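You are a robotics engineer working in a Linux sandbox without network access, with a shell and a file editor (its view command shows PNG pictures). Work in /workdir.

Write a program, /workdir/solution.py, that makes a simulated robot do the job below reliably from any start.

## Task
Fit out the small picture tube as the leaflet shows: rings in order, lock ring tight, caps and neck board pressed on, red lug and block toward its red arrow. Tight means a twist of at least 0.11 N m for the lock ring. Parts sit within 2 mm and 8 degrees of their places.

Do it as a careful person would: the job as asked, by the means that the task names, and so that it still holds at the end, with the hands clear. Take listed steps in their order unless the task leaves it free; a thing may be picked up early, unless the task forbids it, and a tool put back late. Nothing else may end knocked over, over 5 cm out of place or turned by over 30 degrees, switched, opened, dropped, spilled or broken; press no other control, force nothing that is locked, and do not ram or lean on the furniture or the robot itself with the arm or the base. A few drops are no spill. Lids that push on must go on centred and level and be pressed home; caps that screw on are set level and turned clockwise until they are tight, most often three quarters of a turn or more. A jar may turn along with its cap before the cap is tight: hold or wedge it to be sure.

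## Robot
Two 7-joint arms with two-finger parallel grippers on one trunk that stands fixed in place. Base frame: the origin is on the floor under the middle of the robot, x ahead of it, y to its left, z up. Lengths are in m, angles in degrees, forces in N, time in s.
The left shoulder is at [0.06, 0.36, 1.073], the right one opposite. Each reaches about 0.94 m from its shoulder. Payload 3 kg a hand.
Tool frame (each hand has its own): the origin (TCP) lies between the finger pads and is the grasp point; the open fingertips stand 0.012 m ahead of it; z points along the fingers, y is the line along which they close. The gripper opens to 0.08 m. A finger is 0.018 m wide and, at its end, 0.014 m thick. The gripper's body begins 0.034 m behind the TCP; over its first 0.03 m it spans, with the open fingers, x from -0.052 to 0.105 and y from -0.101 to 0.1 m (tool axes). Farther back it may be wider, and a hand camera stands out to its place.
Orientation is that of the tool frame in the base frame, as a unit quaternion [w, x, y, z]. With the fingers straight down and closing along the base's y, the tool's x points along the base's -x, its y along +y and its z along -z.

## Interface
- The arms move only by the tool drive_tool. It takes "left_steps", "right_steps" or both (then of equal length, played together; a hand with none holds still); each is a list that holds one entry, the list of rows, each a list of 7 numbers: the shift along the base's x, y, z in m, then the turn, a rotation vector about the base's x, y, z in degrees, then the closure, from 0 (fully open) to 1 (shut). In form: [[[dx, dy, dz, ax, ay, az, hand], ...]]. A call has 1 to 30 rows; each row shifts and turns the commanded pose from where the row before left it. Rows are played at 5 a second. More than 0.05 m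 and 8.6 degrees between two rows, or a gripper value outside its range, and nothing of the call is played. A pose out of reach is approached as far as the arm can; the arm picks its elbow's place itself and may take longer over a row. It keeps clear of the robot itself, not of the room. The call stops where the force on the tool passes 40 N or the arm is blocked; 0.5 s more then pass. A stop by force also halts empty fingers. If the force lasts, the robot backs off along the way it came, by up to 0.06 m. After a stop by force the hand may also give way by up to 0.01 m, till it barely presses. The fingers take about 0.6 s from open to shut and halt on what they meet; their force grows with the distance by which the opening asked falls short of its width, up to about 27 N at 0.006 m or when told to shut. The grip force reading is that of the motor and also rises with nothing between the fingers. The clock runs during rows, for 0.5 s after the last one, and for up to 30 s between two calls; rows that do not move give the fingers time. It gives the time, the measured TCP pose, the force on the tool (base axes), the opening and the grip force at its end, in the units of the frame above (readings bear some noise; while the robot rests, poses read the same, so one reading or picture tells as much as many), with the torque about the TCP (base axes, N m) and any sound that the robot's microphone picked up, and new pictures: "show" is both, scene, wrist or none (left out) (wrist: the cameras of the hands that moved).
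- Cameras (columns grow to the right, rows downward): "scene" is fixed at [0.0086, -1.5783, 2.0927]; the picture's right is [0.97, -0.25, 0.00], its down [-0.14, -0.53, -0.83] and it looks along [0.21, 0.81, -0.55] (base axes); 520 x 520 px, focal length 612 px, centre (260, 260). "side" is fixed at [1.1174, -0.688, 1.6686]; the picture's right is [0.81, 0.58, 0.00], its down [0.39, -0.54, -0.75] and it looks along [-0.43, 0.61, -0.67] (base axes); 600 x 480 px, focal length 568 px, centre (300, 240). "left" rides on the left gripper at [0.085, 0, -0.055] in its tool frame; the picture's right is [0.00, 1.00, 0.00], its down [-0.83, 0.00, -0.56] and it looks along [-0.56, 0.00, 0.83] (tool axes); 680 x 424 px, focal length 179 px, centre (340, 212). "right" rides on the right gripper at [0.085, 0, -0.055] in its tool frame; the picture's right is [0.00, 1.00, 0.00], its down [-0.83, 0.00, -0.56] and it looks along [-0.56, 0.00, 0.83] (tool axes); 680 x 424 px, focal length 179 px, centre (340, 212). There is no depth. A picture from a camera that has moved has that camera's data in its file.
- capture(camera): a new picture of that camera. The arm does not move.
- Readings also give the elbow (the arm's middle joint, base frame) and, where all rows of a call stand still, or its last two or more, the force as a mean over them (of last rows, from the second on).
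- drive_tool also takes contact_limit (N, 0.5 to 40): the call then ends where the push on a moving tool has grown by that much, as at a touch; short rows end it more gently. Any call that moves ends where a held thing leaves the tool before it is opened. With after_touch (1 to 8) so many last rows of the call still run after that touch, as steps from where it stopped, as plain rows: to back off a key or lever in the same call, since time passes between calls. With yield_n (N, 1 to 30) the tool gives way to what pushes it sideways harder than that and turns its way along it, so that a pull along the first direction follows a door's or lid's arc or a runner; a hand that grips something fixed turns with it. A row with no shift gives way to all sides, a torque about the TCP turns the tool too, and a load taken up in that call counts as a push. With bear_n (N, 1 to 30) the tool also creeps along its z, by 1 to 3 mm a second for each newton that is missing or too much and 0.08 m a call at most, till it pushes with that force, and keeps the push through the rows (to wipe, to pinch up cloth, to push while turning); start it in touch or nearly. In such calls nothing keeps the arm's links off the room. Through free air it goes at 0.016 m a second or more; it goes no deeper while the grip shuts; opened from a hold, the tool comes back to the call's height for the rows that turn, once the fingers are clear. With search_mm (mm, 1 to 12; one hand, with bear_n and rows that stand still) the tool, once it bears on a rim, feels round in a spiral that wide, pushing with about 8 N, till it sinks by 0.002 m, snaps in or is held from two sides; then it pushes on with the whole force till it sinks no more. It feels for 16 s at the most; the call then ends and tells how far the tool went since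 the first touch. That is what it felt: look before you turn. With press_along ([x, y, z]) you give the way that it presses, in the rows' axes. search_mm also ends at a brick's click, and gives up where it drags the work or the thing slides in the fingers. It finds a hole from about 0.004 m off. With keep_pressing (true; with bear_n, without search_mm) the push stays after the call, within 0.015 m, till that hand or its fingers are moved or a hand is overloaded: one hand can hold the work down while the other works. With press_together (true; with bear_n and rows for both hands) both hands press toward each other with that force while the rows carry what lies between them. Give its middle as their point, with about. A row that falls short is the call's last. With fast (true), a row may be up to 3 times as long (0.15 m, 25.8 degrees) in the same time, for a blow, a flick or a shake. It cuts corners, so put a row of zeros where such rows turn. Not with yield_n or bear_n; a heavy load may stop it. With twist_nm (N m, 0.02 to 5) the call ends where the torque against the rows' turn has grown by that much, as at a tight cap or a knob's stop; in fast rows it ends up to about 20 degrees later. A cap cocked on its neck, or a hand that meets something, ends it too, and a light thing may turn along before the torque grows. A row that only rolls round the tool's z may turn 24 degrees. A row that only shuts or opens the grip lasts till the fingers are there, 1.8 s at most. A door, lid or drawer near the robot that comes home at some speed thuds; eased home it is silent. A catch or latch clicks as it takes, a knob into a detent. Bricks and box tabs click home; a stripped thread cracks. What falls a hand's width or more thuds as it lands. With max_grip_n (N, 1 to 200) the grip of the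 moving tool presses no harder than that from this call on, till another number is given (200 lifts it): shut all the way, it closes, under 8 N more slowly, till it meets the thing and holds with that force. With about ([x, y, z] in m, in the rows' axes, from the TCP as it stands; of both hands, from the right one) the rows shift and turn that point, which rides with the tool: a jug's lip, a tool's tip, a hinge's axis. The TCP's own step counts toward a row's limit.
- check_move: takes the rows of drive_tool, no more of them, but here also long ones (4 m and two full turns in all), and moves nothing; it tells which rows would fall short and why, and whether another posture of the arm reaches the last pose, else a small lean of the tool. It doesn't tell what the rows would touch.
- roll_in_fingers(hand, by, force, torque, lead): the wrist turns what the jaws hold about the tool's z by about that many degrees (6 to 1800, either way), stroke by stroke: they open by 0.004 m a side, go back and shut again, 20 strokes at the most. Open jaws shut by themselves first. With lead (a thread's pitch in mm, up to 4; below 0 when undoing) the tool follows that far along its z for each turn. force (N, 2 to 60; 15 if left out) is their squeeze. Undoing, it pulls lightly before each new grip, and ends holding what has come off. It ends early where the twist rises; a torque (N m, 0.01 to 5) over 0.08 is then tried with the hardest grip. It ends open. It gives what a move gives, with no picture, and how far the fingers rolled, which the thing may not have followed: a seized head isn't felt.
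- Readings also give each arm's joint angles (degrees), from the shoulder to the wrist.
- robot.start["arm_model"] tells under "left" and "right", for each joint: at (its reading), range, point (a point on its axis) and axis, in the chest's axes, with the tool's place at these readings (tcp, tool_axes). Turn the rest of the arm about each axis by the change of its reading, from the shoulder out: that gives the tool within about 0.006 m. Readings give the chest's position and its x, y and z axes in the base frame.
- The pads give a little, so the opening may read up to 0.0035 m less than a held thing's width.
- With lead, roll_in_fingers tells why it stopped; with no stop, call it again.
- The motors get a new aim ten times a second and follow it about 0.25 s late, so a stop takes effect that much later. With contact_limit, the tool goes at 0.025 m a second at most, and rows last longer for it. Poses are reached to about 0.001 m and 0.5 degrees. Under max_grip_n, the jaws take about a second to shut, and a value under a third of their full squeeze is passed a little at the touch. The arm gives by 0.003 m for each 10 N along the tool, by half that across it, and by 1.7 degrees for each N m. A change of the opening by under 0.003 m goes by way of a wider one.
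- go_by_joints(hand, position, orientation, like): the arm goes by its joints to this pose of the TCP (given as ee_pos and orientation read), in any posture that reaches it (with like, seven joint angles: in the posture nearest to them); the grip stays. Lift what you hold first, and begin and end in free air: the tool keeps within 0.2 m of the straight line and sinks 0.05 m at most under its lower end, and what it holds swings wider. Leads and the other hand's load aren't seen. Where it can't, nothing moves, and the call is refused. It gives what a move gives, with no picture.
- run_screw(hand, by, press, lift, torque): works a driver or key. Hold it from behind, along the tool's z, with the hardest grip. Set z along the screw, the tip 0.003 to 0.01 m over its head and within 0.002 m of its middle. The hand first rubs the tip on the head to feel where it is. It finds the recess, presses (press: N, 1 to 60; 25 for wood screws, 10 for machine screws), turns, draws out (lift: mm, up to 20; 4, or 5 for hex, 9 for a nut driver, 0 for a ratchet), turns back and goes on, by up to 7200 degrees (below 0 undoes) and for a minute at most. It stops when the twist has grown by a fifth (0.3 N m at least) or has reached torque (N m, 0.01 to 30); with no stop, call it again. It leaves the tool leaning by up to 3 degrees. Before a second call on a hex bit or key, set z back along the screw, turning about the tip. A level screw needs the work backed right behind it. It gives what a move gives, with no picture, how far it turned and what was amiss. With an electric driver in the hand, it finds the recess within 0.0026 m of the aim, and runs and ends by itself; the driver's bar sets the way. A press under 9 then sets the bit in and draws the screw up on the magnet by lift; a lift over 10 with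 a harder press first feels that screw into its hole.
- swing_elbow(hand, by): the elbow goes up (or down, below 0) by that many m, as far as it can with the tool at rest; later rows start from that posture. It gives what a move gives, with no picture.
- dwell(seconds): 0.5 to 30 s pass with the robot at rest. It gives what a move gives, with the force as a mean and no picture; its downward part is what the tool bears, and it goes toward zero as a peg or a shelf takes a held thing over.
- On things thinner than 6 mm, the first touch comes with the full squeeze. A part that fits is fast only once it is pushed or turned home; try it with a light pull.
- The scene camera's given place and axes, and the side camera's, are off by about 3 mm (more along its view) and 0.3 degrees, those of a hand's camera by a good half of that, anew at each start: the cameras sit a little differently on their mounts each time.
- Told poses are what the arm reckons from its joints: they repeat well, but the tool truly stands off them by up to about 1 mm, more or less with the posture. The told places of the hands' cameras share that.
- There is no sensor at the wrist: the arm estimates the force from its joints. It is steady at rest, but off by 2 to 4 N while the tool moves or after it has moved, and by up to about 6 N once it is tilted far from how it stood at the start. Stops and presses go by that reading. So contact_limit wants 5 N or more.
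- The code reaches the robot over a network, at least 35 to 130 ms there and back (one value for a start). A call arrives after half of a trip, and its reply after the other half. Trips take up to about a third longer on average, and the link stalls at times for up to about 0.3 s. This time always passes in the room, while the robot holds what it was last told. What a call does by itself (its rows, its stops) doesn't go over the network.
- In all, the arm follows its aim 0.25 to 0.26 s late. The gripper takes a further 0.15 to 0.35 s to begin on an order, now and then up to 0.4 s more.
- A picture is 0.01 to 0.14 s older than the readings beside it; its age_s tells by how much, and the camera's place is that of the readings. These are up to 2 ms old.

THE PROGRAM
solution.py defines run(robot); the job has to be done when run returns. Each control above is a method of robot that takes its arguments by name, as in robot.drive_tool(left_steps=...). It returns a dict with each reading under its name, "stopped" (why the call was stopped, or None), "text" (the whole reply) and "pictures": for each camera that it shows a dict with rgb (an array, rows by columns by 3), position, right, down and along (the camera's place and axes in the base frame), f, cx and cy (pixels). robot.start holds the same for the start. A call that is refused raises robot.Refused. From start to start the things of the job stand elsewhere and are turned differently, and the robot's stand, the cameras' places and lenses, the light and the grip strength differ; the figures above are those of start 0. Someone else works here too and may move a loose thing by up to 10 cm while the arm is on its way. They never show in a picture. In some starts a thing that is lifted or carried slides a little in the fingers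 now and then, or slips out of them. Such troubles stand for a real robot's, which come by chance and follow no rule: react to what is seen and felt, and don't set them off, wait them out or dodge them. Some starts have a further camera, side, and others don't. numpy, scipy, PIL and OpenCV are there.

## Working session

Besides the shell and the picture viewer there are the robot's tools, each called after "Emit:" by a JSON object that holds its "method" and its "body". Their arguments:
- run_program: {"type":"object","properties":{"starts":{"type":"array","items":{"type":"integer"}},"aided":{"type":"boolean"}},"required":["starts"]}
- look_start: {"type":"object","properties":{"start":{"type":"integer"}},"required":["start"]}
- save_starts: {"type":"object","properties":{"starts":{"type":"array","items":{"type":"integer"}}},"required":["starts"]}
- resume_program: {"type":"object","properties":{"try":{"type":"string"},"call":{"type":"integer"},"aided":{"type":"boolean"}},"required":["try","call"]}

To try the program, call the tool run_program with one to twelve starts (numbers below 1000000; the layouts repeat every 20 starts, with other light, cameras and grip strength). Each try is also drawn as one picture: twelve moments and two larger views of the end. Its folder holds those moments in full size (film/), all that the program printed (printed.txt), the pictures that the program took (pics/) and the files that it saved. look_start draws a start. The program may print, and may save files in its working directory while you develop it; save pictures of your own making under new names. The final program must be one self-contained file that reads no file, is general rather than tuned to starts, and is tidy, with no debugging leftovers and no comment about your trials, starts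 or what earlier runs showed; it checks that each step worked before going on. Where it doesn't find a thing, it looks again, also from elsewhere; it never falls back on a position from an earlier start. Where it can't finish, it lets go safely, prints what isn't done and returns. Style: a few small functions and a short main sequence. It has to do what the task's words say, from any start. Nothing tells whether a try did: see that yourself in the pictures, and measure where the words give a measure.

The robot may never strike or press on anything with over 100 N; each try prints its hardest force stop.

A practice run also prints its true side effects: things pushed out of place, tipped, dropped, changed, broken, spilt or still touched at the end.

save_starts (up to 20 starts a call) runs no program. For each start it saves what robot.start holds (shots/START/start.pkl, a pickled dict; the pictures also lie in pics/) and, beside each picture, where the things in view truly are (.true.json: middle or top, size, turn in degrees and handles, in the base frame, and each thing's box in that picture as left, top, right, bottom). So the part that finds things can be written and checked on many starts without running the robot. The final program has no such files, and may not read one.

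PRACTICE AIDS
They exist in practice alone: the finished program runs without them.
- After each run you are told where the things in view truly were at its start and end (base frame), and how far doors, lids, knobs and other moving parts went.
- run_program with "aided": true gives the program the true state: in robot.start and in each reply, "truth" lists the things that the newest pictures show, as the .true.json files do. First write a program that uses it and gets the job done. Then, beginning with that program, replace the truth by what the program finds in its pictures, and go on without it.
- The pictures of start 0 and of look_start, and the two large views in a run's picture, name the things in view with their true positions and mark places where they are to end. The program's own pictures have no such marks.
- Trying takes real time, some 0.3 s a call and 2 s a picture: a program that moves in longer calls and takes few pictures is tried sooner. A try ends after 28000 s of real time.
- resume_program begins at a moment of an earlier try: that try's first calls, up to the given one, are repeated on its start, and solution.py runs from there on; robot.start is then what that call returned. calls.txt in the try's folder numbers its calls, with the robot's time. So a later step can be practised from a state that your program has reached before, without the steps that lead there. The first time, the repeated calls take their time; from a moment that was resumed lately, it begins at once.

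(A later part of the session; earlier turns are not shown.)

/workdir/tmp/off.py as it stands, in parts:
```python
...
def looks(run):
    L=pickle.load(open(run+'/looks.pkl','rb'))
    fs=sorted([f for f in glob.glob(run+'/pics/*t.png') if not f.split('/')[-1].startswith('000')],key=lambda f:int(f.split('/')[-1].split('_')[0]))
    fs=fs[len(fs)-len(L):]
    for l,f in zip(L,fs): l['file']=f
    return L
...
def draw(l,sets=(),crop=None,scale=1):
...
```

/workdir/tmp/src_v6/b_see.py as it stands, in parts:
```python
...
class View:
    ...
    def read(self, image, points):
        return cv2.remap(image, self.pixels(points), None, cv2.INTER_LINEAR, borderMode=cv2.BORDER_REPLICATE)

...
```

```bash
cd /workdir && cat src/c_models.py; sed -n 1,95p src/g_steps.py
```

```text
def spot(x, y, z, radius=0.002):
    return circle(radius, z, 4, x, y)


RINGS = ("purple", "green", "blue", "grey", "black")
BAND = np.vstack([circle(0.0165, 0.003, 12), circle(0.0190, 0.003, 12)])
WIRE = frame(0.118, 0.094, 0.004, 4)
EYELETS = np.vstack([circle(0.0065, 0.007, 4, x, y) for x, y, _ in POSTS])
AROUND_TUBE = frame(0.155, 0.131, 0, 2)
ARROW = [("red", spot(0, -0.066, 0.086, 0.003), spot(0, -0.066, 0.086, 0.02))]
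LUG = [("red", spot(0, -0.055, 0.010), lattice((-0.014, 0.014), [-0.055], [0.010]))]
LOOKS = {  # cues, height at rest, grid step, span of yaw, step of yaw, least score
    "tube": ([("dark", frame(0.098, 0.074, 0.062, 2), AROUND_TUBE), ("cool", frame(0.126, 0.102, 0.028, 3), AROUND_TUBE),
              ("white", circle(0.004, 0.262, 4), circle(0.025, 0.262, 6))], TABLE, 0.008, 90, 12, 0.55),
    "coil": ([("black", WIRE, frame(0.106, 0.082, 0.004, 2)), ("black", WIRE, frame(0.130, 0.106, 0.004, 2)),
              ("white", EYELETS, frame(0.106, 0.082, 0.004, 2))], BOARD, 0.005, 90, 4, 0.35),
    "yoke": ([("orange", circle(0.039, 0.012), circle(0.060, 0, 12)),
              ("black", circle(0.005, 0.094, 8), circle(0.015, 0.094, 12))], BOARD, 0.005, 0, 1, 0.33),
    "board": ([("green", frame(0.024, 0.024, 0.016, 3, 1), frame(0.036, 0.036, 0.016, 3)),
               ("green", frame(0.024, 0.024, 0.016, 3, 1), lattice((-0.01, 0, 0.01), [0], [0.029])),
               ("red", spot(0, -0.021, 0.022), spot(0, 0.021, 0.016))], BOARD, 0.005, 180, 15, 0.22),
    "cap": ([("orange", circle(0.0035, 0.008, 8), circle(0.019, 0.008, 12))], TABLE, 0.004, 0, 1, 0.3),
    **{colour: ([(colour, BAND, circle(0.007, 0.003, 8)), (colour, BAND, circle(0.027, 0.003, 12))],
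                RING_REST, 0.003, 0, 1, 0.6 if colour == "grey" else 0.45) for colour in RINGS},
}
GIRTH = {"tube": 0.11, "coil": 0, "yoke": 0.055, "board": 0.035, "cap": 0.022}


def thickness(colour):
    return 0.011 if colour == "black" else 0.003


def spot_part(view, kind, near, radius, known):
    """The pose of a part within radius of near that is none of the known ones, or None."""
    cues, height, step, yaw_span, yaw_step, least = LOOKS[kind]
    match, height = colour_score([view], cues), near[2] if len(near) > 2 else height
    taken = [(view.on_plane(part.pose[:3], height), GIRTH.get(part.kind, 0.02)) for part in known
             if kind != "coil" and (kind in RINGS or part.kind not in RINGS)]

    def score(poses):
        free = [np.linalg.norm(poses[:, :3] - place, axis=1) > girth for place, girth in taken]
        return match(poses) * np.all(free, axis=0)
    pose, best = search(score, np.array([*near[:2], height, 0, 0]),
                        (radius, radius, 0, yaw_span, 0), (step, step, 1, yaw_step, 1))
    debug_fit("spot", kind, pose, best)  #dbg
    return pose if best > least else None


def funnel(grown):
    """The outline of the tube's funnel, a superellipse."""
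    ring = circle(1, 0, 40)
    size = (abs(ring[:, 0] / 0.1112) ** 4.32 + abs(ring[:, 1] / 0.0872) ** 4.32) ** (-1 / 4.32)
    return ring * (size + grown)[:, None] + (0, 0, 0.05)


NECK_TOP_CUES, NECK_RIM = [("white", circle(0.005, 0.262, 8), circle(0.0105, 0.255, 12))], [rim(0.0076, 0.261)]
YOKE_RIM_CUES = [("orange", circle(0.041, 0.132), circle(0.054, 0.122)),
                 ("white", circle(0.0478, 0.125, 36), circle(0.054, 0.122))]
YOKE_RIM = [rim(0.0462, 0.126, n=48)]
EDGES = {
    "tube": [*NECK_RIM, (funnel(-0.0015), funnel(0.0015)), border(0.137, 0.113, 0.026)],
    "coil": [rim(radius, 0.0075, n=12, x=x, y=y) for x, y, _ in POSTS for radius in (0.004, 0.009)],
    "yoke": [rim(0.0462, 0.004), rim(0.0278, 0.048), rim(0.0105, 0.096)],
    "board": [border(0.028, 0.028, 0.016, 0.0008), border(0.015, 0.006, 0.029, 0.0008, n=3)],
    **{colour: [rim(0.021, 0.003), rim(0.0145, 0.003)] for colour in RINGS},
    "black": [rim(0.0207, 0.011), rim(0.0130, 0.004)],
}
PIN_EDGES = [rim(0.003, 0.012, n=12), flanks(0.003, 0.002, 0.010, 4), near_rim(0.0038, -0.0005, 12),
             rim(0.009, -0.0005), flanks(0.009, -0.007, -0.002, 3), near_rim(0.009, -0.008, 16)]
EYELET_TOP = np.delete(circle(0.0065, -0.0005, 12), (5, 6, 7), 0)
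PIN_SHAFT = np.vstack([spot(0, 0, z, 0.0015) for z in (0.002, 0.006, 0.010)])
CAP_END = np.vstack([circle(r, 0.0081, n) for r, n in ((0.00075, 3), (0.0019, 8), (0.003, 12))])[:, [2, 0, 1]] + (0, 0, 0.008)
TABS = np.array([(x, y, 0.003) for x in (-0.027, -0.024, 0.024, 0.027) for y in (-0.001, 0.001)])


def outline_score(views, colour, height, *radii):
    """How well a cylinder's outline matches at poses; a radius below 0 is that of its bore."""
    def score(poses):
        axis, total = turned(poses)[:, None, :, 2], 0
        for view, radius in itertools.product(views, radii):
            outward = Rotation.align_vectors([poses[0, :3] - view.place], [(0, 0, 1)])[0].apply(circle(1, 0, 20))
            along = (axis * outward).sum(2, keepdims=True)
            end = poses[:, None, :3] + height / 2 * (np.tanh(7 * along) * axis + (0, 0, 1))
            edge = end + radius * unit(outward - along * axis)
            for reach in (0.0008, 0.002):
                inner, outer = (view.read(view.maps[colour], edge + side * reach * outward) for side in (-1, 1))
                total = total + (np.sqrt(inner) - np.sqrt(outer)).mean(1)
        return total / len(views) / len(radii) / 2
    return score


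def cap_score(views):
    """How well a cap matches at poses; at a pitch of 90 it lies, with its mouth along the yaw."""
    return outline_score(views, "orange", 0.0162, 0.0078)


def best_yaw(views, cues, pose, span=180, step=3):
    return search(colour_score(views, cues), pose, (0, 0, 0, span, 0), (1, 1, 1, step, 1))


def shade(view, pose, point, beside):
    """How bright a point of a part is, against one beside it."""
    here, there = (view.read(view.rgb, placed(spot(*place, 0.0012), pose)[None])[..., 0].mean() for place in (point, beside))
    return here / there


def hollowness(view, pose):
    """How dark and uneven the end of a lying cap is that faces along the yaw."""
    light = np.log(view.rgb + 7)
    _, evenness = search(lambda poses: -np.nan_to_num(view.read(light, placed(CAP_END, poses)).std(1).mean(1), nan=1),
                         pose, (0.002, 0.002, 0, 0, 0), (0.001, 0.001, 1, 1, 1))
    return -evenness / shade(view, pose, (0.0085, 0, 0.010), (0, 0, 0.016))


def fit_stray(views, colour, rough):
    """The pose of a ring that may lie at any height and lean, from views all round it, and how well they bear it out."""
    outline = outline_score(views, colour, thickness(colour), 0.021, -0.0145)
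    pose, _ = search(colour_score(views, LOOKS[colour][0]), rough * (1, 1, 1, 0, 0),
                     (0.02, 0.02, 0.024, 0, 0), (0.004, 0.004, 0.004, 1, 1))
    flat, leaning = (search(outline, pose, (0.002, 0.002, 0.006, 2 * lean, lean), (0.002, 0.002, 0.002, 20, 8))
                     for lean in (0, 48))
    debug_fit("stray", colour, *(flat if flat[1] > 0.85 * leaning[1] else leaning))  #dbg
    return flat if flat[1] > 0.85 * leaning[1] else leaning


def refine(views, kind, rough):
    """The exact pose of a part that the first view showed at about rough, and how well the last view bears it out."""
    fits = []
    for height in {TABLE, BOARD, RING_REST if kind in RINGS else PEG_TOP if kind == "cap" else rough[2]}:
        start = np.array([*views[0].on_plane(rough[:3], height), *rough[3:]])
        if kind == "cap":
            fits += [search(cap_score(views), start * (1, 1, 1, 0, 0) + (0, 0, 0, 0, pitch),
                            (0.004, 0.004, 0, pitch, 0), (0.002, 0.002, 1, 15, 1)) for pitch in (0, 90)]
        else:
            fits.append(search(edge_score(views, EDGES[kind]), start,
                               (0.005, 0.005, 0, {"coil": 2, "board": 8}.get(kind, 0), 0), (0.001, 0.001, 1, 1, 1)))
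    debug_fits(fits)  #dbg
    pose, _ = max(fits, key=lambda fit: fit[1] + 0.05 * (fit[0][4] == 90))  # a lying cap's outline is less distinct
    last = cap_score(views[-1:]) if kind == "cap" else edge_score(views[-1:], EDGES[kind])
    pose, score = search(last, pose, (0.001, 0.001, 0, 0, 0), (0.0005, 0.0005, 1, 1, 1))
    if kind == "yoke":
        pose, _ = best_yaw(views, LUG, pose)
    if kind == "cap" and not pose[4]:
        log("top", shade(views[-1], pose, (0, 0, 0.017), (0.0055, 0, 0.017)))  #dbg
        pose[4] = 180 * (shade(views[-1], pose, (0, 0, 0.017), (0.0055, 0, 0.017)) < 0.6)
    debug_fit("fine", kind, pose, score)  #dbg
    return pose, score


# ---------------------------------------------------------------- the steps

def sight_neck(job, view):
    """Corrects the tube's place by where the view shows the top of its neck and, once it is on, the yoke's rim."""
    cues, edges = (NECK_TOP_CUES, NECK_RIM) if job.loose("yoke") else (YOKE_RIM_CUES, NECK_RIM + YOKE_RIM)
    pose, match = search(colour_score([view], cues), job.tube.pose, (0.01, 0.01, 0, 0, 0), (0.002, 0.002, 1, 1, 1))
    pose, score = search(edge_score([view], edges), pose, (0.002, 0.002, 0, 0, 0), (0.001, 0.001, 1, 1, 1))
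    debug_fit("neck %s %.2f" % ((pose - job.tube.pose)[:2], match), "tube", pose, score)  #dbg
    if match + score < 0.45:
        raise Trouble("the neck isn't where it was")
    job.move_tube(pose)


def look_past(way, target, distance):
    """A view with the held part that far short of the target, so that the camera sees past it."""
    hand, pose = way.hand, backed(combined(target, way.hold), distance)
    if np.linalg.norm((pose - hand.aim)[:2]) > distance + 0.015:
        carry(way, pose)
    hand.go(np.r_[hand.aim[:2], pose[2:]], pose)
    return hand.look()


def snap_on(way, rise, force):
    """Lowers the held part from that far over its target, presses it home, and tells whether it snapped."""
    hand, seat = way.hand, combined(way.target, way.hold)
    hand.settle(moved(seat, up=rise))
    hand.feel(seat, 5)
    log("down", hand.pose - hand.unwound(seat), hand.read("ft_force"))  #dbg
    snapped = "snap" in hand.reply["text"] or hand.press(force)
    log("pressed", snapped, hand.pose - hand.unwound(seat), hand.read("ft_force"))  #dbg
    return snapped


def sight_held(way, view, span, least):
    """Corrects the hold by how the view shows the part in the fingers, within span of it."""
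    tool, turn = way.hand.pose, way.hold * (0, 0, 0, 1, 0)
    hold = seen_from(turn, way.hold)
    edges = [(inner - hold[:3], outer - hold[:3]) for inner, outer in EDGES[way.part.kind]]
    handle, score = search(edge_score([view], edges), level(tool), span, (0.001, 0.001, 0.001, 1, 0.5))
    log("in hand", way.part.kind, handle - level(tool), "%.2f" % score)  #dbg
    if score < least:
        raise Trouble(f"the {way.part.kind} hangs askew")
    way.hold = combined(turn, seen_from(np.r_[placed(-hold[:3], handle)[0], handle[3:]], tool))


def hardest_post(job):
    return max(min(effort(job, hand, combined(all_round(job.on_tube(CAP_SEAT, post), 7.5), hold), 0.028).min()
                   for hand in job.hands for _, hold in GRIPS["cap"][0]) for post in POSTS)


def draw_nearer(job, way):
    """Slides the tube a little toward the robot, by the seated coil's handle, if that brings a far post within reach."""
    way.part.pose, way.part.fitted = way.target, True
    there, shift, before = job.tube.pose, -0.035 * turned(way.target)[:, 0], hardest_post(job)
    if before < 3 or shift[0] > -0.025:
        return
    job.move_tube(moved(there, shift))
    loose = np.array([part.pose[:3] for part in job.parts if not part.fitted and part is not job.tube])
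    log("nearer", before, hardest_post(job), crowding(loose, 0.01, [job.tube]))  #dbg
    if hardest_post(job) + crowding(loose, 0.01, [job.tube]) < before - 2:
        way.target = way.part.pose
        way.hand.drive(between(way.hand.aim, moved(way.hand.aim, shift), 0.004))
    else:
        job.move_tube(there)


def check_coil(job, coil):
    view = measure_tube(job)
    pose, score = search(edge_score([view], EDGES["coil"]), coil.pose, (0.006, 0.006, 0, 3, 6), (0.001, 0.001, 1, 1, 1))
    log("coil seated", pose - coil.pose, "%.2f" % score)  #dbg
    if score < 0.07 or np.any(abs(pose - coil.pose) > (0.004, 0.004, 0, 2, 2.5)):
        coil.fitted = False
        raise Trouble("the coil doesn't sit on all four posts")


def fit_coil(job):
    if job.loose("coil"):
        way = take(job, lambda: plan(job, job.loose("coil")[0], all_round(job.on_tube(COIL_SEAT), 180)))
        hand = way.hand
        carry(way, moved(combined(way.target, way.hold), up=0.06))
        sight_held(way, hand.look(), (0.004, 0.004, 0.006, 1, 12), 0.12)
        seat = combined(way.target, way.hold)
        hand.settle(moved(seat, up=0.026))
        if not hand.lower(seat[2] - 0.001, 0.005):
            raise Trouble("the coil doesn't go over the pins")
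        log("coil down", hand.pose - hand.unwound(seat), hand.read("ft_force"))  #dbg
        draw_nearer(job, way)
        release(job)
    check_coil(job, job.last_way.part)


def sight_pin(view, target):
    """The target pose, moved onto the dark pin that the view shows in the coil's pale eyelet."""
```

```bash
cd /workdir && cat dev/debug.py; cat tmp/lg.sh; cat tmp/off.py; ls runs | tail -14; grep -n "TROUBLE" runs/028_start*/log.txt
```

```text
import pickle, time, os
np.set_printoptions(precision=4, suppress=True, linewidth=200)
DBG = SimpleNamespace(truth=[], looks=[], tag="", t0=time.time(), clock=0, calls=0, joints=[])
SKIP = ('clock', 'left_', 'right_', 'chest', 'left joints', 'right joints', 'stops so far')
LOG = open("log.txt", "w")
def log(*a):
    print("[%d %.0f]" % (DBG.calls, DBG.clock), *a, file=LOG, flush=True)
def debug_look(hand, r):
    DBG.calls += 1
    DBG.truth = r.get("truth") or []
    DBG.looks.append(dict(call=DBG.calls, hand=hand.name, tag=DBG.tag, pose=hand.pose, gap=hand.read("finger_gap"), place=hand.at(hand.camera),
                          own=[hand.at(c) for c in in_view(hand.read("finger_gap"))], truth=DBG.truth))
    way = DBG.job.way
    ts = [t for t in DBG.truth if way and way.hand is hand and NAMES[way.part.kind] in t["name"]]
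    if ts:
        t = min(ts, key=lambda t: np.linalg.norm(hand.pose[:3] - t["centre"]))
        pose = hand.pose * (1, 1, 1, 1, 0) - (0, 0, 0, way.hold[3], 0)
        log("inhand", ((t["centre"] - pose[:3]) @ turned(pose) + way.hold[:3]) * 1000, "tilt", t["tilt"], "yaw %.0f" % wrap(t["yaw"] - pose[3], 180), hand.read("finger_gap"))
    pickle.dump(DBG.looks, open("looks.pkl", "wb")); pickle.dump(DBG.joints, open("joints.pkl", "wb"))
def debug_reply(hand, control, arguments):
    r = hand.reply
    DBG.clock = r["clock"]; DBG.calls += 1
    DBG.joints.append((DBG.calls, hand.name, hand.pose, hand.read("joint angles"), hand.read("elbow")))
    ex = [x.replace("the force on the tool changed by as much as was asked", "touch").split("; the commanded")[0][:200] for x in r["text"].split("\n") if not x.startswith(SKIP)]
    if control == "go_by_joints": ex.append("BY JOINTS %s -> %s" % (DBG.joints[-2][3], DBG.joints[-1][3]))
    if ex and control != "dwell": log("  >>", hand.name[0], "|".join(ex), hand.pose, hand.read("ft_force"))
NAMES = {"tube": "tube", "coil": "coil", "yoke": "yoke", "board": "neck", "cap": "cap", "grey": "spacer", "black": "lock", "purple": "magnet", "green": "magnet", "blue": "magnet"}
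def debug_fit(how, kind, pose, score):
    ts = [t for t in DBG.truth if NAMES[kind] in t["name"]]
    e = ""
    if ts:
        t = min(ts, key=lambda t: np.linalg.norm(pose[:2] - t["centre"][:2]))
        e = "err %s yaw %.0f z %.3f tilt %s" % (((pose[:2] - t["centre"][:2]) * 1000).round(1), wrap(pose[3] - t["yaw"], 180), t["centre"][2], t["tilt"])
    log(how, kind, pose, "%.2f" % score, e)
def debug_fits(fits):
    log("   fits", ["%.3f/%d:%.2f" % (p[2], p[4], s) for p, s in fits])
def debug_truth(hand, *names):
    if "truth" not in hand.robot.start: return ""
    hand.look()
    return [(t["centre"], t["yaw"]) for n in names for t in DBG.truth if n in t["name"]]
#!/bin/bash
# lg.sh RUN START [grep -v pattern]
grep -v -E "${3:-spot|fits}" /workdir/runs/$(printf %03d $1)_start$2/log.txt | sed -E 's/ +/ /g; s/\[ /[/g; s/ \]/]/g; s/ \| true z//; s/(-?)0\.0+e\+00/0/g' | cut -c1-${W:-170}
import sys,pickle,glob,time,json; sys.path.insert(0,'/workdir/tmp')
from PIL import Image, ImageDraw
exec(''.join(l for f in sorted(glob.glob('/workdir/src/*.py')) for l in open(f) if '#dbg' not in l))
from tools import load,row,top,proj
np.set_printoptions(precision=4,suppress=True,linewidth=200)
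NAMES = {"tube": "tube", "coil": "coil", "yoke": "yoke", "board": "neck", "cap": "cap", "grey": "spacer", "black": "lock", "purple": "magnet", "green": "magnet", "blue": "magnet"}
def looks(run):
    L=pickle.load(open(run+'/looks.pkl','rb'))
    fs=sorted([f for f in glob.glob(run+'/pics/*t.png') if not f.split('/')[-1].startswith('000')],key=lambda f:int(f.split('/')[-1].split('_')[0]))
    fs=fs[len(fs)-len(L):]
    for l,f in zip(L,fs): l['file']=f
    return L
def mkview(l):
    return View(load(l['file']),l['place'],l['own'])
def draw(l,sets=(),crop=None,scale=1):
    c=load(l['file']); c['position']=l['place']
    im=Image.fromarray(c['rgb'])
    if crop is None: crop=(0,0,680,424)
    elif len(crop)==2:
        u,v=proj(c,np.array(crop[0])); r=crop[1]; crop=(int(u-r),int(v-r),int(u+r),int(v+r))
    im=im.crop(crop); im=im.resize((int(im.width*scale),int(im.height*scale)),Image.BICUBIC); d=ImageDraw.Draw(im)
    for P,col in zip(sets,['cyan','yellow','magenta','lime']*9):
        for u,v in (proj(c,P)-crop[:2])*scale: d.ellipse([u-1,v-1,u+1,v+1],fill=col)
    d.text((2,2),l['file'].split('/')[-3][4:]+' '+l['file'].split('/')[-1][:5]+' '+l['tag'],fill='yellow')
    return im
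027_start6
027_start8
028_start80
028_start81
028_start84
028_start87
028_start89
028_start91
028_start92
028_start93
028_start95
028_start96
028_start97
028_start99
runs/028_start87/log.txt:307:[885 1464] TROUBLE the neck board it slipped out of the fingers
runs/028_start87/log.txt:359:[1148 1824] TROUBLE the neck board the part doesn't stay where it was seen
runs/028_start87/log.txt:410:[1404 2171] TROUBLE the neck board the part doesn't stay where it was seen
runs/028_start87/log.txt:457:[1626 2474] TROUBLE the neck board the part doesn't stay where it was seen
runs/028_start87/log.txt:509:[1884 2809] TROUBLE the neck board the part doesn't stay where it was seen
runs/028_start95/log.txt:42:[76 128] TROUBLE a cap the fingers came down on something
runs/028_start95/log.txt:144:[342 550] TROUBLE a grey ring it slipped out of the fingers
runs/028_start95/log.txt:148:[357 574] TROUBLE a grey ring the hand met something
runs/028_start95/log.txt:152:[372 598] TROUBLE a grey ring the hand met something
runs/028_start95/log.txt:156:[387 621] TROUBLE a grey ring the hand met something
runs/028_start95/log.txt:160:[402 644] TROUBLE a grey ring the hand met something
runs/028_start96/log.txt:82:[169 289] TROUBLE a cap it slipped out of the fingers
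runs/028_start96/log.txt:117:[303 498] TROUBLE a cap a pose was out of reach
runs/028_start96/log.txt:126:[342 561] TROUBLE a cap a pose was out of reach
runs/028_start96/log.txt:136:[383 631] TROUBLE a cap a pose was out of reach
runs/028_start96/log.txt:174:[514 861] TROUBLE a cap it slipped out of the fingers
runs/028_start97/log.txt:45:[87 145] TROUBLE a cap it slipped out of the fingers
runs/028_start97/log.txt:140:[366 610] TROUBLE a cap the cap didn't snap on
```

```bash
cd /workdir && W=230 tmp/lg.sh 28 87 "XXX" | sed -n 296,362p; ls runs/028_start87 runs/028_start87/film; cat runs/028_start87/printed.txt | tail -30
```

```text
[839 1392] lug yoke [0.6533 0.2555 1.022 27.4375 0.] 0.92 
[844 1402] neck [-0.0001 -0.0001] 0.91 tube [0.6532 0.2554 0.9 173.8125 0.] 0.51 
[866 1439] tube tube [0.6532 0.2553 0.9 174.2188 0.] 0.40 
[871 1443] lug yoke [0.6532 0.2553 1.022 174.2188 0.] 0.90 
[871 1443] ===== the neck board
[871 1443] way board board left 0.1 [0.6161 0.5706 0.94 -5.625 0.] [0.6532 0.2553 1.194 264.2188 0.]
[876 1452] spot board [0.6144 0.5697 0.908 -96.0938 0.] 0.70 
[879 1455] fits ['0.900/0:0.28', '0.908/0:0.34']
[879 1455] fine board [0.6177 0.5716 0.908 -96.2812 0.] 0.40 
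[883 1461] took [0.0002 0.0005 0.0004 0.0932 -0.0124] 0.029
[885 1464] >> l stopped in row 7 (left hand): the held thing left the tool [0.6165 0.5711 1.1582 -6.1895 0.4389] [-1. -1.2 -0.6]
[885 1464] TROUBLE the neck board it slipped out of the fingers
[885 1464] ===== the neck board
[897 1481] tube tube [0.6531 0.2557 0.9 174.1562 0.] 0.40 
[902 1486] spot board [0.6498 0.6879 0.908 -87.1875 0.] 0.22 
[902 1486] way board board left 0.1 [0.6498 0.6879 0.94 2.8125 0.] [0.6531 0.2557 1.194 264.1562 0.]
[907 1496] spot board [0.6488 0.6879 0.908 -84.375 0.] 0.20 
[912 1504] spot board [0.6505 0.6881 0.908 -85.7812 0.] 0.20 
[917 1508] spot board [0.6512 0.6893 0.908 -177.6562 0.] 0.19 
[922 1513] spot board [0.6491 0.6884 0.908 93.2812 0.] 0.21 
[927 1519] spot board [0.7284 0.3756 0.908 -42.1875 0.] 0.16 
[935 1533] spot board [0.6752 -0.2812 0.908 -124.2188 0.] 0.09 
[943 1543] spot board [0.6478 0.688 0.908 -85.3125 0.] 0.24 
[943 1543] way board board left 0.1 [0.6478 0.688 0.94 4.6875 0.] [0.6531 0.2557 1.194 264.1562 0.]
[948 1554] spot board [0.6489 0.6889 0.908 -88.5938 0.] 0.21 
[953 1562] spot board [0.6491 0.6886 0.908 94.2188 0.] 0.20 
[958 1567] spot board [0.65 0.6891 0.908 -87.1875 0.] 0.19 
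[963 1572] spot board [0.6495 0.6881 0.908 -86.25 0.] 0.21 
[968 1578] spot board [0.7348 0.3561 0.908 -106.4062 0.] 0.15 
[976 1592] spot board [0.6781 -0.2839 0.908 -131.25 0.] 0.09 
[984 1602] spot board [0.648 0.6875 0.908 -86.25 0.] 0.24 
[984 1602] way board board left 0.1 [0.648 0.6875 0.94 3.75 0.] [0.6531 0.2557 1.194 264.1562 0.]
[989 1612] spot board [0.6481 0.6897 0.908 -87.1875 0.] 0.21 
[994 1621] spot board [0.6497 0.6886 0.908 93.2812 0.] 0.20 
[999 1627] spot board [0.6506 0.6889 0.908 -86.7188 0.] 0.19 
[1004 1632] spot board [0.6491 0.6881 0.908 -176.7188 0.] 0.21 
[1009 1638] spot board [0.7334 0.3573 0.908 -100.3125 0.] 0.16 
[1017 1649] spot board [0.6819 -0.2769 0.908 -134.5312 0.] 0.09 
[1025 1659] spot board [0.6478 0.6873 0.908 -85.3125 0.] 0.24 
[1025 1659] way board board left 0.1 [0.6478 0.6873 0.94 4.6875 0.] [0.6531 0.2557 1.194 264.1562 0.]
[1030 1670] spot board [0.6484 0.6891 0.908 -86.7188 0.] 0.20 
[1035 1678] spot board [0.6495 0.6884 0.908 -175.7812 0.] 0.20 
[1040 1682] spot board [0.6508 0.6891 0.908 -85.7812 0.] 0.19 
[1045 1688] spot board [0.6492 0.6884 0.908 -176.7188 0.] 0.21 
[1050 1694] spot board [0.7314 0.3586 0.908 -97.9688 0.] 0.16 
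[1058 1706] spot board [0.6828 -0.2756 0.908 -136.875 0.] 0.09 
[1066 1716] spot board [0.648 0.6873 0.908 -175.3125 0.] 0.24 
[1066 1716] way board board left 0.1 [0.648 0.6873 0.94 -85.3125 0.] [0.6531 0.2557 1.194 264.1562 0.]
[1071 1724] spot board [0.6481 0.6895 0.908 -87.1875 0.] 0.21 
[1076 1730] spot board [0.6495 0.6889 0.908 -86.25 0.] 0.20 
[1081 1735] spot board [0.6509 0.6892 0.908 -86.7188 0.] 0.19 
[1086 1740] spot board [0.6498 0.6883 0.908 -86.7188 0.] 0.21 
[1091 1746] spot board [0.7322 0.3589 0.908 -100.3125 0.] 0.16 
[1099 1758] spot board [0.6814 -0.2805 0.908 -134.0625 0.] 0.08 
[1107 1768] spot board [0.6477 0.6877 0.908 -85.3125 0.] 0.24 
[1107 1768] way board board left 0.1 [0.6477 0.6877 0.94 4.6875 0.] [0.6531 0.2557 1.194 264.1562 0.]
[1112 1778] spot board [0.6509 0.6877 0.908 -85.3125 0.] 0.21 
[1117 1786] spot board [0.65 0.6881 0.908 -86.25 0.] 0.19 
[1122 1791] spot board [0.6502 0.6892 0.908 -85.7812 0.] 0.19 
[1127 1796] spot board [0.6489 0.6878 0.908 -176.7188 0.] 0.21 
[1132 1802] spot board [0.6958 0.3538 0.908 133.5938 0.] 0.16 
[1140 1814] spot board [0.6786 -0.2834 0.908 -131.7188 0.] 0.09 
[1148 1824] spot board [0.6478 0.6872 0.908 -85.3125 0.] 0.24 
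[1148 1824] TROUBLE the neck board the part doesn't stay where it was seen
[1148 1824] ===== the neck board
[1158 1836] tube tube [0.6533 0.2558 0.9 174.0938 0.] 0.40 
[1158 1836] way board board left 0.1 [0.6478 0.6872 0.94 4.6875 0.] [0.6533 0.2558 1.194 264.0938 0.]
runs/028_start87:
calls.txt
film
film.png
joints.pkl
log.txt
looks.pkl
pics
printed.txt
solution.py

runs/028_start87/film:
00_0s.png
01_46s.png
02_153s.png
03_261s.png
04_406s.png
05_767s.png
06_944s.png
07_1296s.png
08_1594s.png
09_1959s.png
10_2675s.png
11_2816s.png
Trouble with the neck board: it slipped out of the fingers.
Trouble with the neck board: the part doesn't stay where it was seen.
Trouble with the neck board: the part doesn't stay where it was seen.
Trouble with the neck board: the part doesn't stay where it was seen.
Trouble with the neck board: the part doesn't stay where it was seen.
Not done: the neck board.
```

```bash
cd /workdir && W=260 tmp/lg.sh 28 95 "XXX" | sed -n '30,46p;132,165p'
```

```text
[53 79] >> l the left tool went since the first touch: [-0.001, -0.0002, -0.0172]|stopped in row 10 (left hand): it sank and bears again, or is held from two sides [0.7055 0.2551 0.9828 -89.9296 18.9646] [0.3 2. 1.4]
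[53 79] coil down [-0.0009 0.0002 0.0003 -0.0859 -0.4658] [0.3 2. 1.4]
[60 91] tube tube [0.7063 0.134 0.9 -90.1875 0.] 0.44 
[60 91] coil seated [-0.0002 0.0006 0. 0.25 -0.4688] 0.19
[60 91] ===== a cap
[60 91] way cap None right 0.6 [0.7075 -0.0353 0.9192 90. 15.] [0.6077 0.0129 0.9872 37.3125 15.]
[68 120] spot cap [0.7017 -0.0303 0.9 0. 0.] 0.76 
[71 123] fits ['0.900/0:0.61', '0.900/90:0.47', '0.908/0:0.27', '0.908/90:0.29', '0.922/0:0.16', '0.922/90:0.14']
[71 123] top 1.1196941
[71 123] fine cap [0.7074 -0.028 0.9 0. 0.] 0.69 
[75 127] >> r stopped in row 6 (right hand): touch [0.7078 -0.0317 0.9294 90. 14.9537] [-0.3 3. 0.6]
[76 128] >> r stopped in row 3 (right hand): touch [0.7079 -0.0314 0.9292 90.117 15.3658] [0.5 2.8 -0.1]
[76 128] TROUBLE a cap the fingers came down on something
[76 128] ===== a cap
[86 144] tube tube [0.7062 0.1345 0.9 -89.9062 0.] 0.43 
[86 144] way cap None right 0.5 [0.6258 -0.3454 0.9191 120. -44.] [0.6075 0.0138 0.9871 202.5938 -44.]
[94 173] spot cap [0.621 -0.3518 0.9 0. 0.] 0.88 
[310 504] took [-0.0003 -0.0003 -0.0005 -0.255 -0.2888] 0.0382
[317 511] ring in hand [0.0027 0.0007 0.0016] 0.29
[317 511] neck [-0.0007 -0.0001] 0.62 tube [0.7042 0.1335 0.9 -89.9062 0.] 0.47 
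[319 516] ring down [0.0002 0.0001 -0.0001 0.0979 0.0145] [0.4 0.7 2.5]
[323 522] tamped -0.0004999999999997229 [0. 1.2 4.7]
[323 522] ===== a grey ring
[323 522] way grey None right 0.8 [0.6108 -0.2183 0.9269 135. -40.] [0.7007 0.1326 1.1119 195.0938 -40.]
[331 534] spot grey [0.6114 -0.2198 0.918 0. 0.] 0.99 
[334 537] fits ['0.900/0:0.30', '0.908/0:0.37', '0.918/0:0.52']
[334 537] fine grey [0.6127 -0.2208 0.918 0. 0.] 0.56 
[339 544] took [0.0003 -0.0001 0.0002 -0.1021 0.0352] 0.0408
[342 550] >> r heard: thud, thud|stopped in row 10 (right hand): the held thing left the tool [0.7 0.1334 1.2077 195.3482 -39.368] [0.7 5.2 -2.4]
[342 550] TROUBLE a grey ring it slipped out of the fingers
[342 550] ===== a grey ring
[355 570] tube tube [0.7037 0.1338 0.9 -88.7188 0.] 0.43 
[357 574] >> r stopped in row 15 (left hand): the force on the tool passed its limit at 40 N (the readings are from after the stop) (hand on the other arm) [0.5979 -0.0579 1.2171 173.2327 -27.7282] [-1.4 2. -2.]
[357 574] TROUBLE a grey ring the hand met something
[357 574] ===== a grey ring
[370 593] tube tube [0.7039 0.1336 0.9 -89.0938 0.] 0.43 
[372 598] >> r stopped in row 16 (left hand): the force on the tool passed its limit at 50 N (the readings are from after the stop) (hand on the other arm) [0.6218 -0.0337 1.2146 175.2836 -30.5431] [-1.3 2.3 -1.1]
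[372 598] TROUBLE a grey ring the hand met something
[372 598] ===== a grey ring
[385 616] tube tube [0.704 0.1341 0.9 -88.7812 0.] 0.40 
[387 621] >> r stopped in row 16 (left hand): the force on the tool passed its limit at 40 N (the readings are from after the stop) (hand on the other arm) [0.6108 -0.0293 1.2162 175.8997 -29.15] [0.4 2. -0.5]
[387 621] TROUBLE a grey ring the hand met something
[387 621] ===== a grey ring
[400 640] tube tube [0.7041 0.1339 0.9 -89.0938 0.] 0.42 
[402 644] >> r stopped in row 17 (right hand): the force on the tool passed its limit at 40 N (the readings are from after the stop) [0.6317 -0.0037 1.2153 179.5268 -32.2931] [-4. 2.8 -0.7]
[402 644] TROUBLE a grey ring the hand met something
```

```bash
cd /workdir && W=260 tmp/lg.sh 28 96 "fits" | sed -n '66,175p'
```

```text
[145 253] pressed True [0.0001 -0.0015 -0.0007 0.146 -1.8371] [-4.4 2.2 1.]
[147 256] ===== a cap
[147 256] way cap None right 0.9 [0.7326 -0.3306 0.9199 90. -30.] [0.6599 -0.0861 0.9419 180. -30.]
[152 267] spot cap [0.7281 -0.3334 0.9 0. 0.] 0.93 
[155 269] fine cap [0.7334 -0.3304 0.9 79.2188 90.] 0.64 
[155 269] way cap cap to move right 6.1 [0.7335 -0.3296 0.9172 79.2188 -20.] [0.6603 -0.2842 0.9252 345. -20.]
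[158 274] spot cap [0.7284 -0.3331 0.9 0. 0.] 0.94 
[161 276] fine cap [0.733 -0.3306 0.9 78.75 90.] 0.64 
[166 283] took [0.0001 -0.0001 -0. 0.016 0.2053] 0.0146
[169 289] >> r heard: thud|stopped in row 12 (right hand): the held thing left the tool [0.6705 -0.293 1.216 2.013 -19.8178] [0.1 0.3 -0.7]
[169 289] TROUBLE a cap it slipped out of the fingers
[169 289] ===== a cap
[181 307] tube tube [0.7668 0.1298 0.9 -82.2812 0.] 0.43 
[189 322] spot cap [0.594 -0.269 0.9 0. 0.] 0.72 
[189 322] way cap None left 0.3 [0.5918 -0.2685 0.9199 165. -30.] [0.843 0.2594 0.9879 210.2188 -30.]
[197 337] spot cap [0.5925 -0.2638 0.9 0. 0.] 0.95 
[200 340] fine cap [0.5958 -0.268 0.9 -38.4375 90.] 0.64 
[200 340] way cap cap to move right 0.8 [0.5899 -0.2633 0.9164 141.5625 -40.] [0.6829 -0.2803 0.9244 510. -40.]
[208 357] spot cap [0.5946 -0.2684 0.9 0. 0.] 0.89 
[211 360] fine cap [0.5948 -0.269 0.9 -42.1875 90.] 0.63 
[216 366] took [-0.0004 -0.0001 -0.0002 0.4031 0.1934] 0.015
[226 380] way cap None left 2.8 [0.6859 -0.282 0.9271 510. -44.] [0.845 0.2646 0.9871 90.2188 -44.]
[234 395] spot cap [0.6887 -0.2808 0.908 0. 0.] 0.89 
[237 398] fine cap [0.6906 -0.2837 0.908 -26.7188 90.] 0.53 
[243 404] mouth [np.float32(0.010257724), np.float32(0.06524598)]
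[243 404] way cap cap to move right 3.2 [0.6898 -0.2833 0.9252 513.2812 -20.] [0.6603 -0.2842 0.9252 345. -20.]
[251 423] spot cap [0.6881 -0.2797 0.908 0. 0.] 0.90 
[254 426] fine cap [0.6902 -0.285 0.908 -29.0625 90.] 0.64 
[258 432] took [0.0001 -0. -0.0002 0.006 0.1767] 0.0149
[265 446] >> r stopped in row 6 (right hand): touch [0.6603 -0.2841 0.9248 -14.5585 -19.8714] [-1.2 0.9 -0.1]
[268 449] way cap None left 0.9 [0.6579 -0.2824 0.9279 495. -30.] [0.843 0.2594 0.9879 210.2188 -30.]
[276 464] spot cap [0.6625 -0.2861 0.908 0. 0.] 0.97 
[279 466] fine cap [0.6603 -0.2831 0.908 -11.7188 90.] 0.60 
[285 472] mouth [np.float32(nan), np.float32(0.11484185)]
[285 472] way cap cap to tip left 0.7 [0.6561 -0.2823 0.9241 528.2812 -45.] [0.6561 -0.2823 0.9241 528.2812 -45.]
[288 475] spot cap [0.661 -0.286 0.908 0. 0.] 0.89 
[291 478] fine cap [0.661 -0.2826 0.908 -10.7812 90.] 0.54 
[296 485] took [-0.0007 0.0004 -0.0005 -0.612 -0.6259] 0.0146
[303 498] >> l left hand out of reach, approached as far as the arm can: row 1 (row 1: the arm is stretched; short by 0.006 m and 0.0 degrees) [0.6521 -0.2768 0.9522 -45.9483 19.6361] [-4. 0.2 0.1]
[303 498] TROUBLE a cap a pose was out of reach
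[303 498] ===== a cap
[322 531] tube tube [0.767 0.1297 0.9 -82.3438 0.] 0.43 
[322 531] way cap cap to tip left 0.7 [0.6568 -0.2818 0.9241 529.2188 -45.] [0.6568 -0.2818 0.9241 529.2188 -45.]
[327 538] spot cap [0.6608 -0.287 0.908 0. 0.] 0.89 
[330 541] fine cap [0.66 -0.2838 0.908 -11.7188 90.] 0.56 
[335 547] took [-0.0001 -0.0006 -0.0001 0.6985 -0.0633] 0.015
[342 561] >> l left hand out of reach, approached as far as the arm can: row 1 (row 1: the arm is stretched; short by 0.004 m and 0.0 degrees) [0.6535 -0.2775 0.9529 -44.5946 20.0217] [-3. -0.8 0.3]
[342 561] TROUBLE a cap a pose was out of reach
[342 561] ===== a cap
[345 564] >> l BY JOINTS [56.7 76.1 -40.1 24.6 40.5 64.8 -4.] -> [49.2 54.1 -3.7 51.8 2.4 54.3 1.7] [0.6384 -0.2619 1.0024 -44.7725 19.99] [-1.9 1.5 0.2]
[362 599] tube tube [0.7669 0.1296 0.9 -81.9062 0.] 0.45 
[362 599] way cap cap to tip left 0.6 [0.6559 -0.2829 0.9241 528.2812 -45.] [0.6559 -0.2829 0.9241 528.2812 -45.]
[367 607] spot cap [0.665 -0.2854 0.908 0. 0.] 0.90 
[370 610] fine cap [0.6594 -0.2848 0.908 -11.25 90.] 0.55 
[375 616] took [-0.0005 0.0004 -0.0008 0.2751 0.1019] 0.0148
[383 631] >> l left hand out of reach, approached as far as the arm can: row 1 (row 1: the arm is stretched; short by 0.005 m and 0.0 degrees) [0.6537 -0.279 0.9537 -44.7754 20.346] [-1.9 -2.4 0.]
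[383 631] TROUBLE a cap a pose was out of reach
[383 631] ===== a cap
[386 635] >> l BY JOINTS [42.1 73.2 19.7 25.6 -21.2 62.3 6.4] -> [48.9 54.2 -3.1 51.5 1.8 54.1 1.9] [0.639 -0.2633 1.0037 -44.9263 20.2522] [-3.3 -0.9 -1.3]
[405 670] tube tube [0.7674 0.13 0.9 -82. 0.] 0.43 
[405 670] way cap cap to tip left 0.6 [0.6553 -0.284 0.9241 528.75 -45.] [0.6553 -0.284 0.9241 528.75 -45.]
[410 677] spot cap [0.6636 -0.2887 0.908 0. 0.] 0.89 
[413 680] fine cap [0.6586 -0.2851 0.908 -12.1875 90.] 0.54 
[418 686] took [-0.0004 0.0007 -0.0007 -0.0441 0.0585] 0.0145
[428 707] way cap None left 0.9 [0.6579 -0.2824 0.9279 495. -30.] [0.8429 0.2599 0.9879 210.5 -30.]
[433 719] spot cap [0.6466 -0.281 0.908 0. 0.] 0.83 
[436 722] top 0.35580483
[436 722] fine cap [0.6513 -0.2778 0.908 0. 180.] 0.53 
[436 722] way cap cap to move right 2.8 [0.6507 -0.2772 0.9252 495. -20.] [0.6603 -0.2842 0.9252 345. -20.]
[444 741] spot cap [0.6488 -0.2849 0.908 0. 0.] 0.84 
[447 744] top 0.38259652
[447 744] fine cap [0.6508 -0.2792 0.908 0. 180.] 0.55 
[451 749] took [0.0001 -0.0005 -0.0005 -0.0012 -0.0792] 0.0145
[455 757] >> r BY JOINTS [114.7 -31.5 -78.3 91.4 -50.6 91.3 -100.6] -> [34. -0.2 -20.9 94. -17.6 75.9 -119.] [0.6508 -0.2786 1.2661 134.896 -19.9674] [-0.7 2.5 -1.3]
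[461 768] way cap None left 0.9 [0.6579 -0.2824 0.9279 495. -30.] [0.8429 0.2599 0.9879 210.5 -30.]
[469 783] spot cap [0.6542 -0.2853 0.908 0. 0.] 0.85 
[472 786] top 0.36383435
[472 786] fine cap [0.66 -0.2829 0.908 0. 180.] 0.58 
[472 786] way cap cap to tip right 0.5 [0.6559 -0.2818 0.9241 525. -45.] [0.6559 -0.2818 0.9241 525. -45.]
[480 805] spot cap [0.6645 -0.2795 0.908 0. 0.] 0.89 
[483 808] top 0.2329183
[483 808] fine cap [0.6597 -0.284 0.908 0. 180.] 0.55 
[488 814] took [-0.0005 -0.0004 -0.0002 0.2272 -0.1755] 0.0145
[499 833] way cap cap to move right 2.9 [0.7788 -0.284 0.9252 510. -20.] [0.6603 -0.2842 0.9252 345. -20.]
[504 845] spot cap [0.774 -0.2783 0.908 0. 0.] 0.84 
[507 848] fine cap [0.7737 -0.2822 0.908 -26.7188 90.] 0.65 
[511 853] took [0.0008 -0.0001 0.0003 -0.0187 -0.0555] 0.0146
[514 861] >> r heard: thud|stopped in row 21 (right hand): the held thing left the tool [0.6698 -0.2847 1.216 9.8633 -20.1346] [-0.8 0.6 1.1]
[514 861] TROUBLE a cap it slipped out of the fingers
[521 875] >> r BY JOINTS [103. 45.6 -151.5 117.6 20.6 103.1 -27.5] -> [-24. -36.6 -1.5 118.7 -1. 97.8 -1.7] [0.3601 -0.5095 1.3031 -23.6534 0.0235] [-0.6 1.2 -1.1]
```

```bash
cd /workdir && cat > tmp/v1.py <<'E'
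exec(open('/workdir/tmp/off.py').read())
L=looks('runs/028_start87')
sel=[l for l in L if 900<l['call']<925]
ims=[draw(l,crop=((0.649,0.688,0.91),60),scale=2.5) for l in sel[:4]]
L2=looks('runs/028_start96')
sel=[l for l in L2 if 279<l['call']<=285]
ims+=[draw(l,crop=((0.660,-0.283,0.915),60),scale=2.5) for l in sel[:2]]
ims.append(draw([l for l in L if l['call']==907][0],scale=0.8))
W=Image.new('RGB',(1200,640))
for i,im in enumerate(ims): W.paste(im,((i%4)*300,(i//4)*300))
W.save('tmp/a.png')
E
python3 tmp/v1.py; grep -h "tamped" runs/02[4-8]_start*/log.txt | awk '{printf "%.4f\n",$4}' | sort -n | uniq -c
```

```text
      2 -0.0017
      2 -0.0016
      3 -0.0015
      5 -0.0014
      2 -0.0013
      3 -0.0012
      8 -0.0011
      8 -0.0010
     14 -0.0009
     11 -0.0008
     24 -0.0007
     29 -0.0006
     27 -0.0005
     21 -0.0004
     35 -0.0003
     26 -0.0002
     18 -0.0001
     13 0.0000
     14 0.0001
      7 0.0002
     10 0.0003
      3 0.0004
      3 0.0005
      2 0.0006
```

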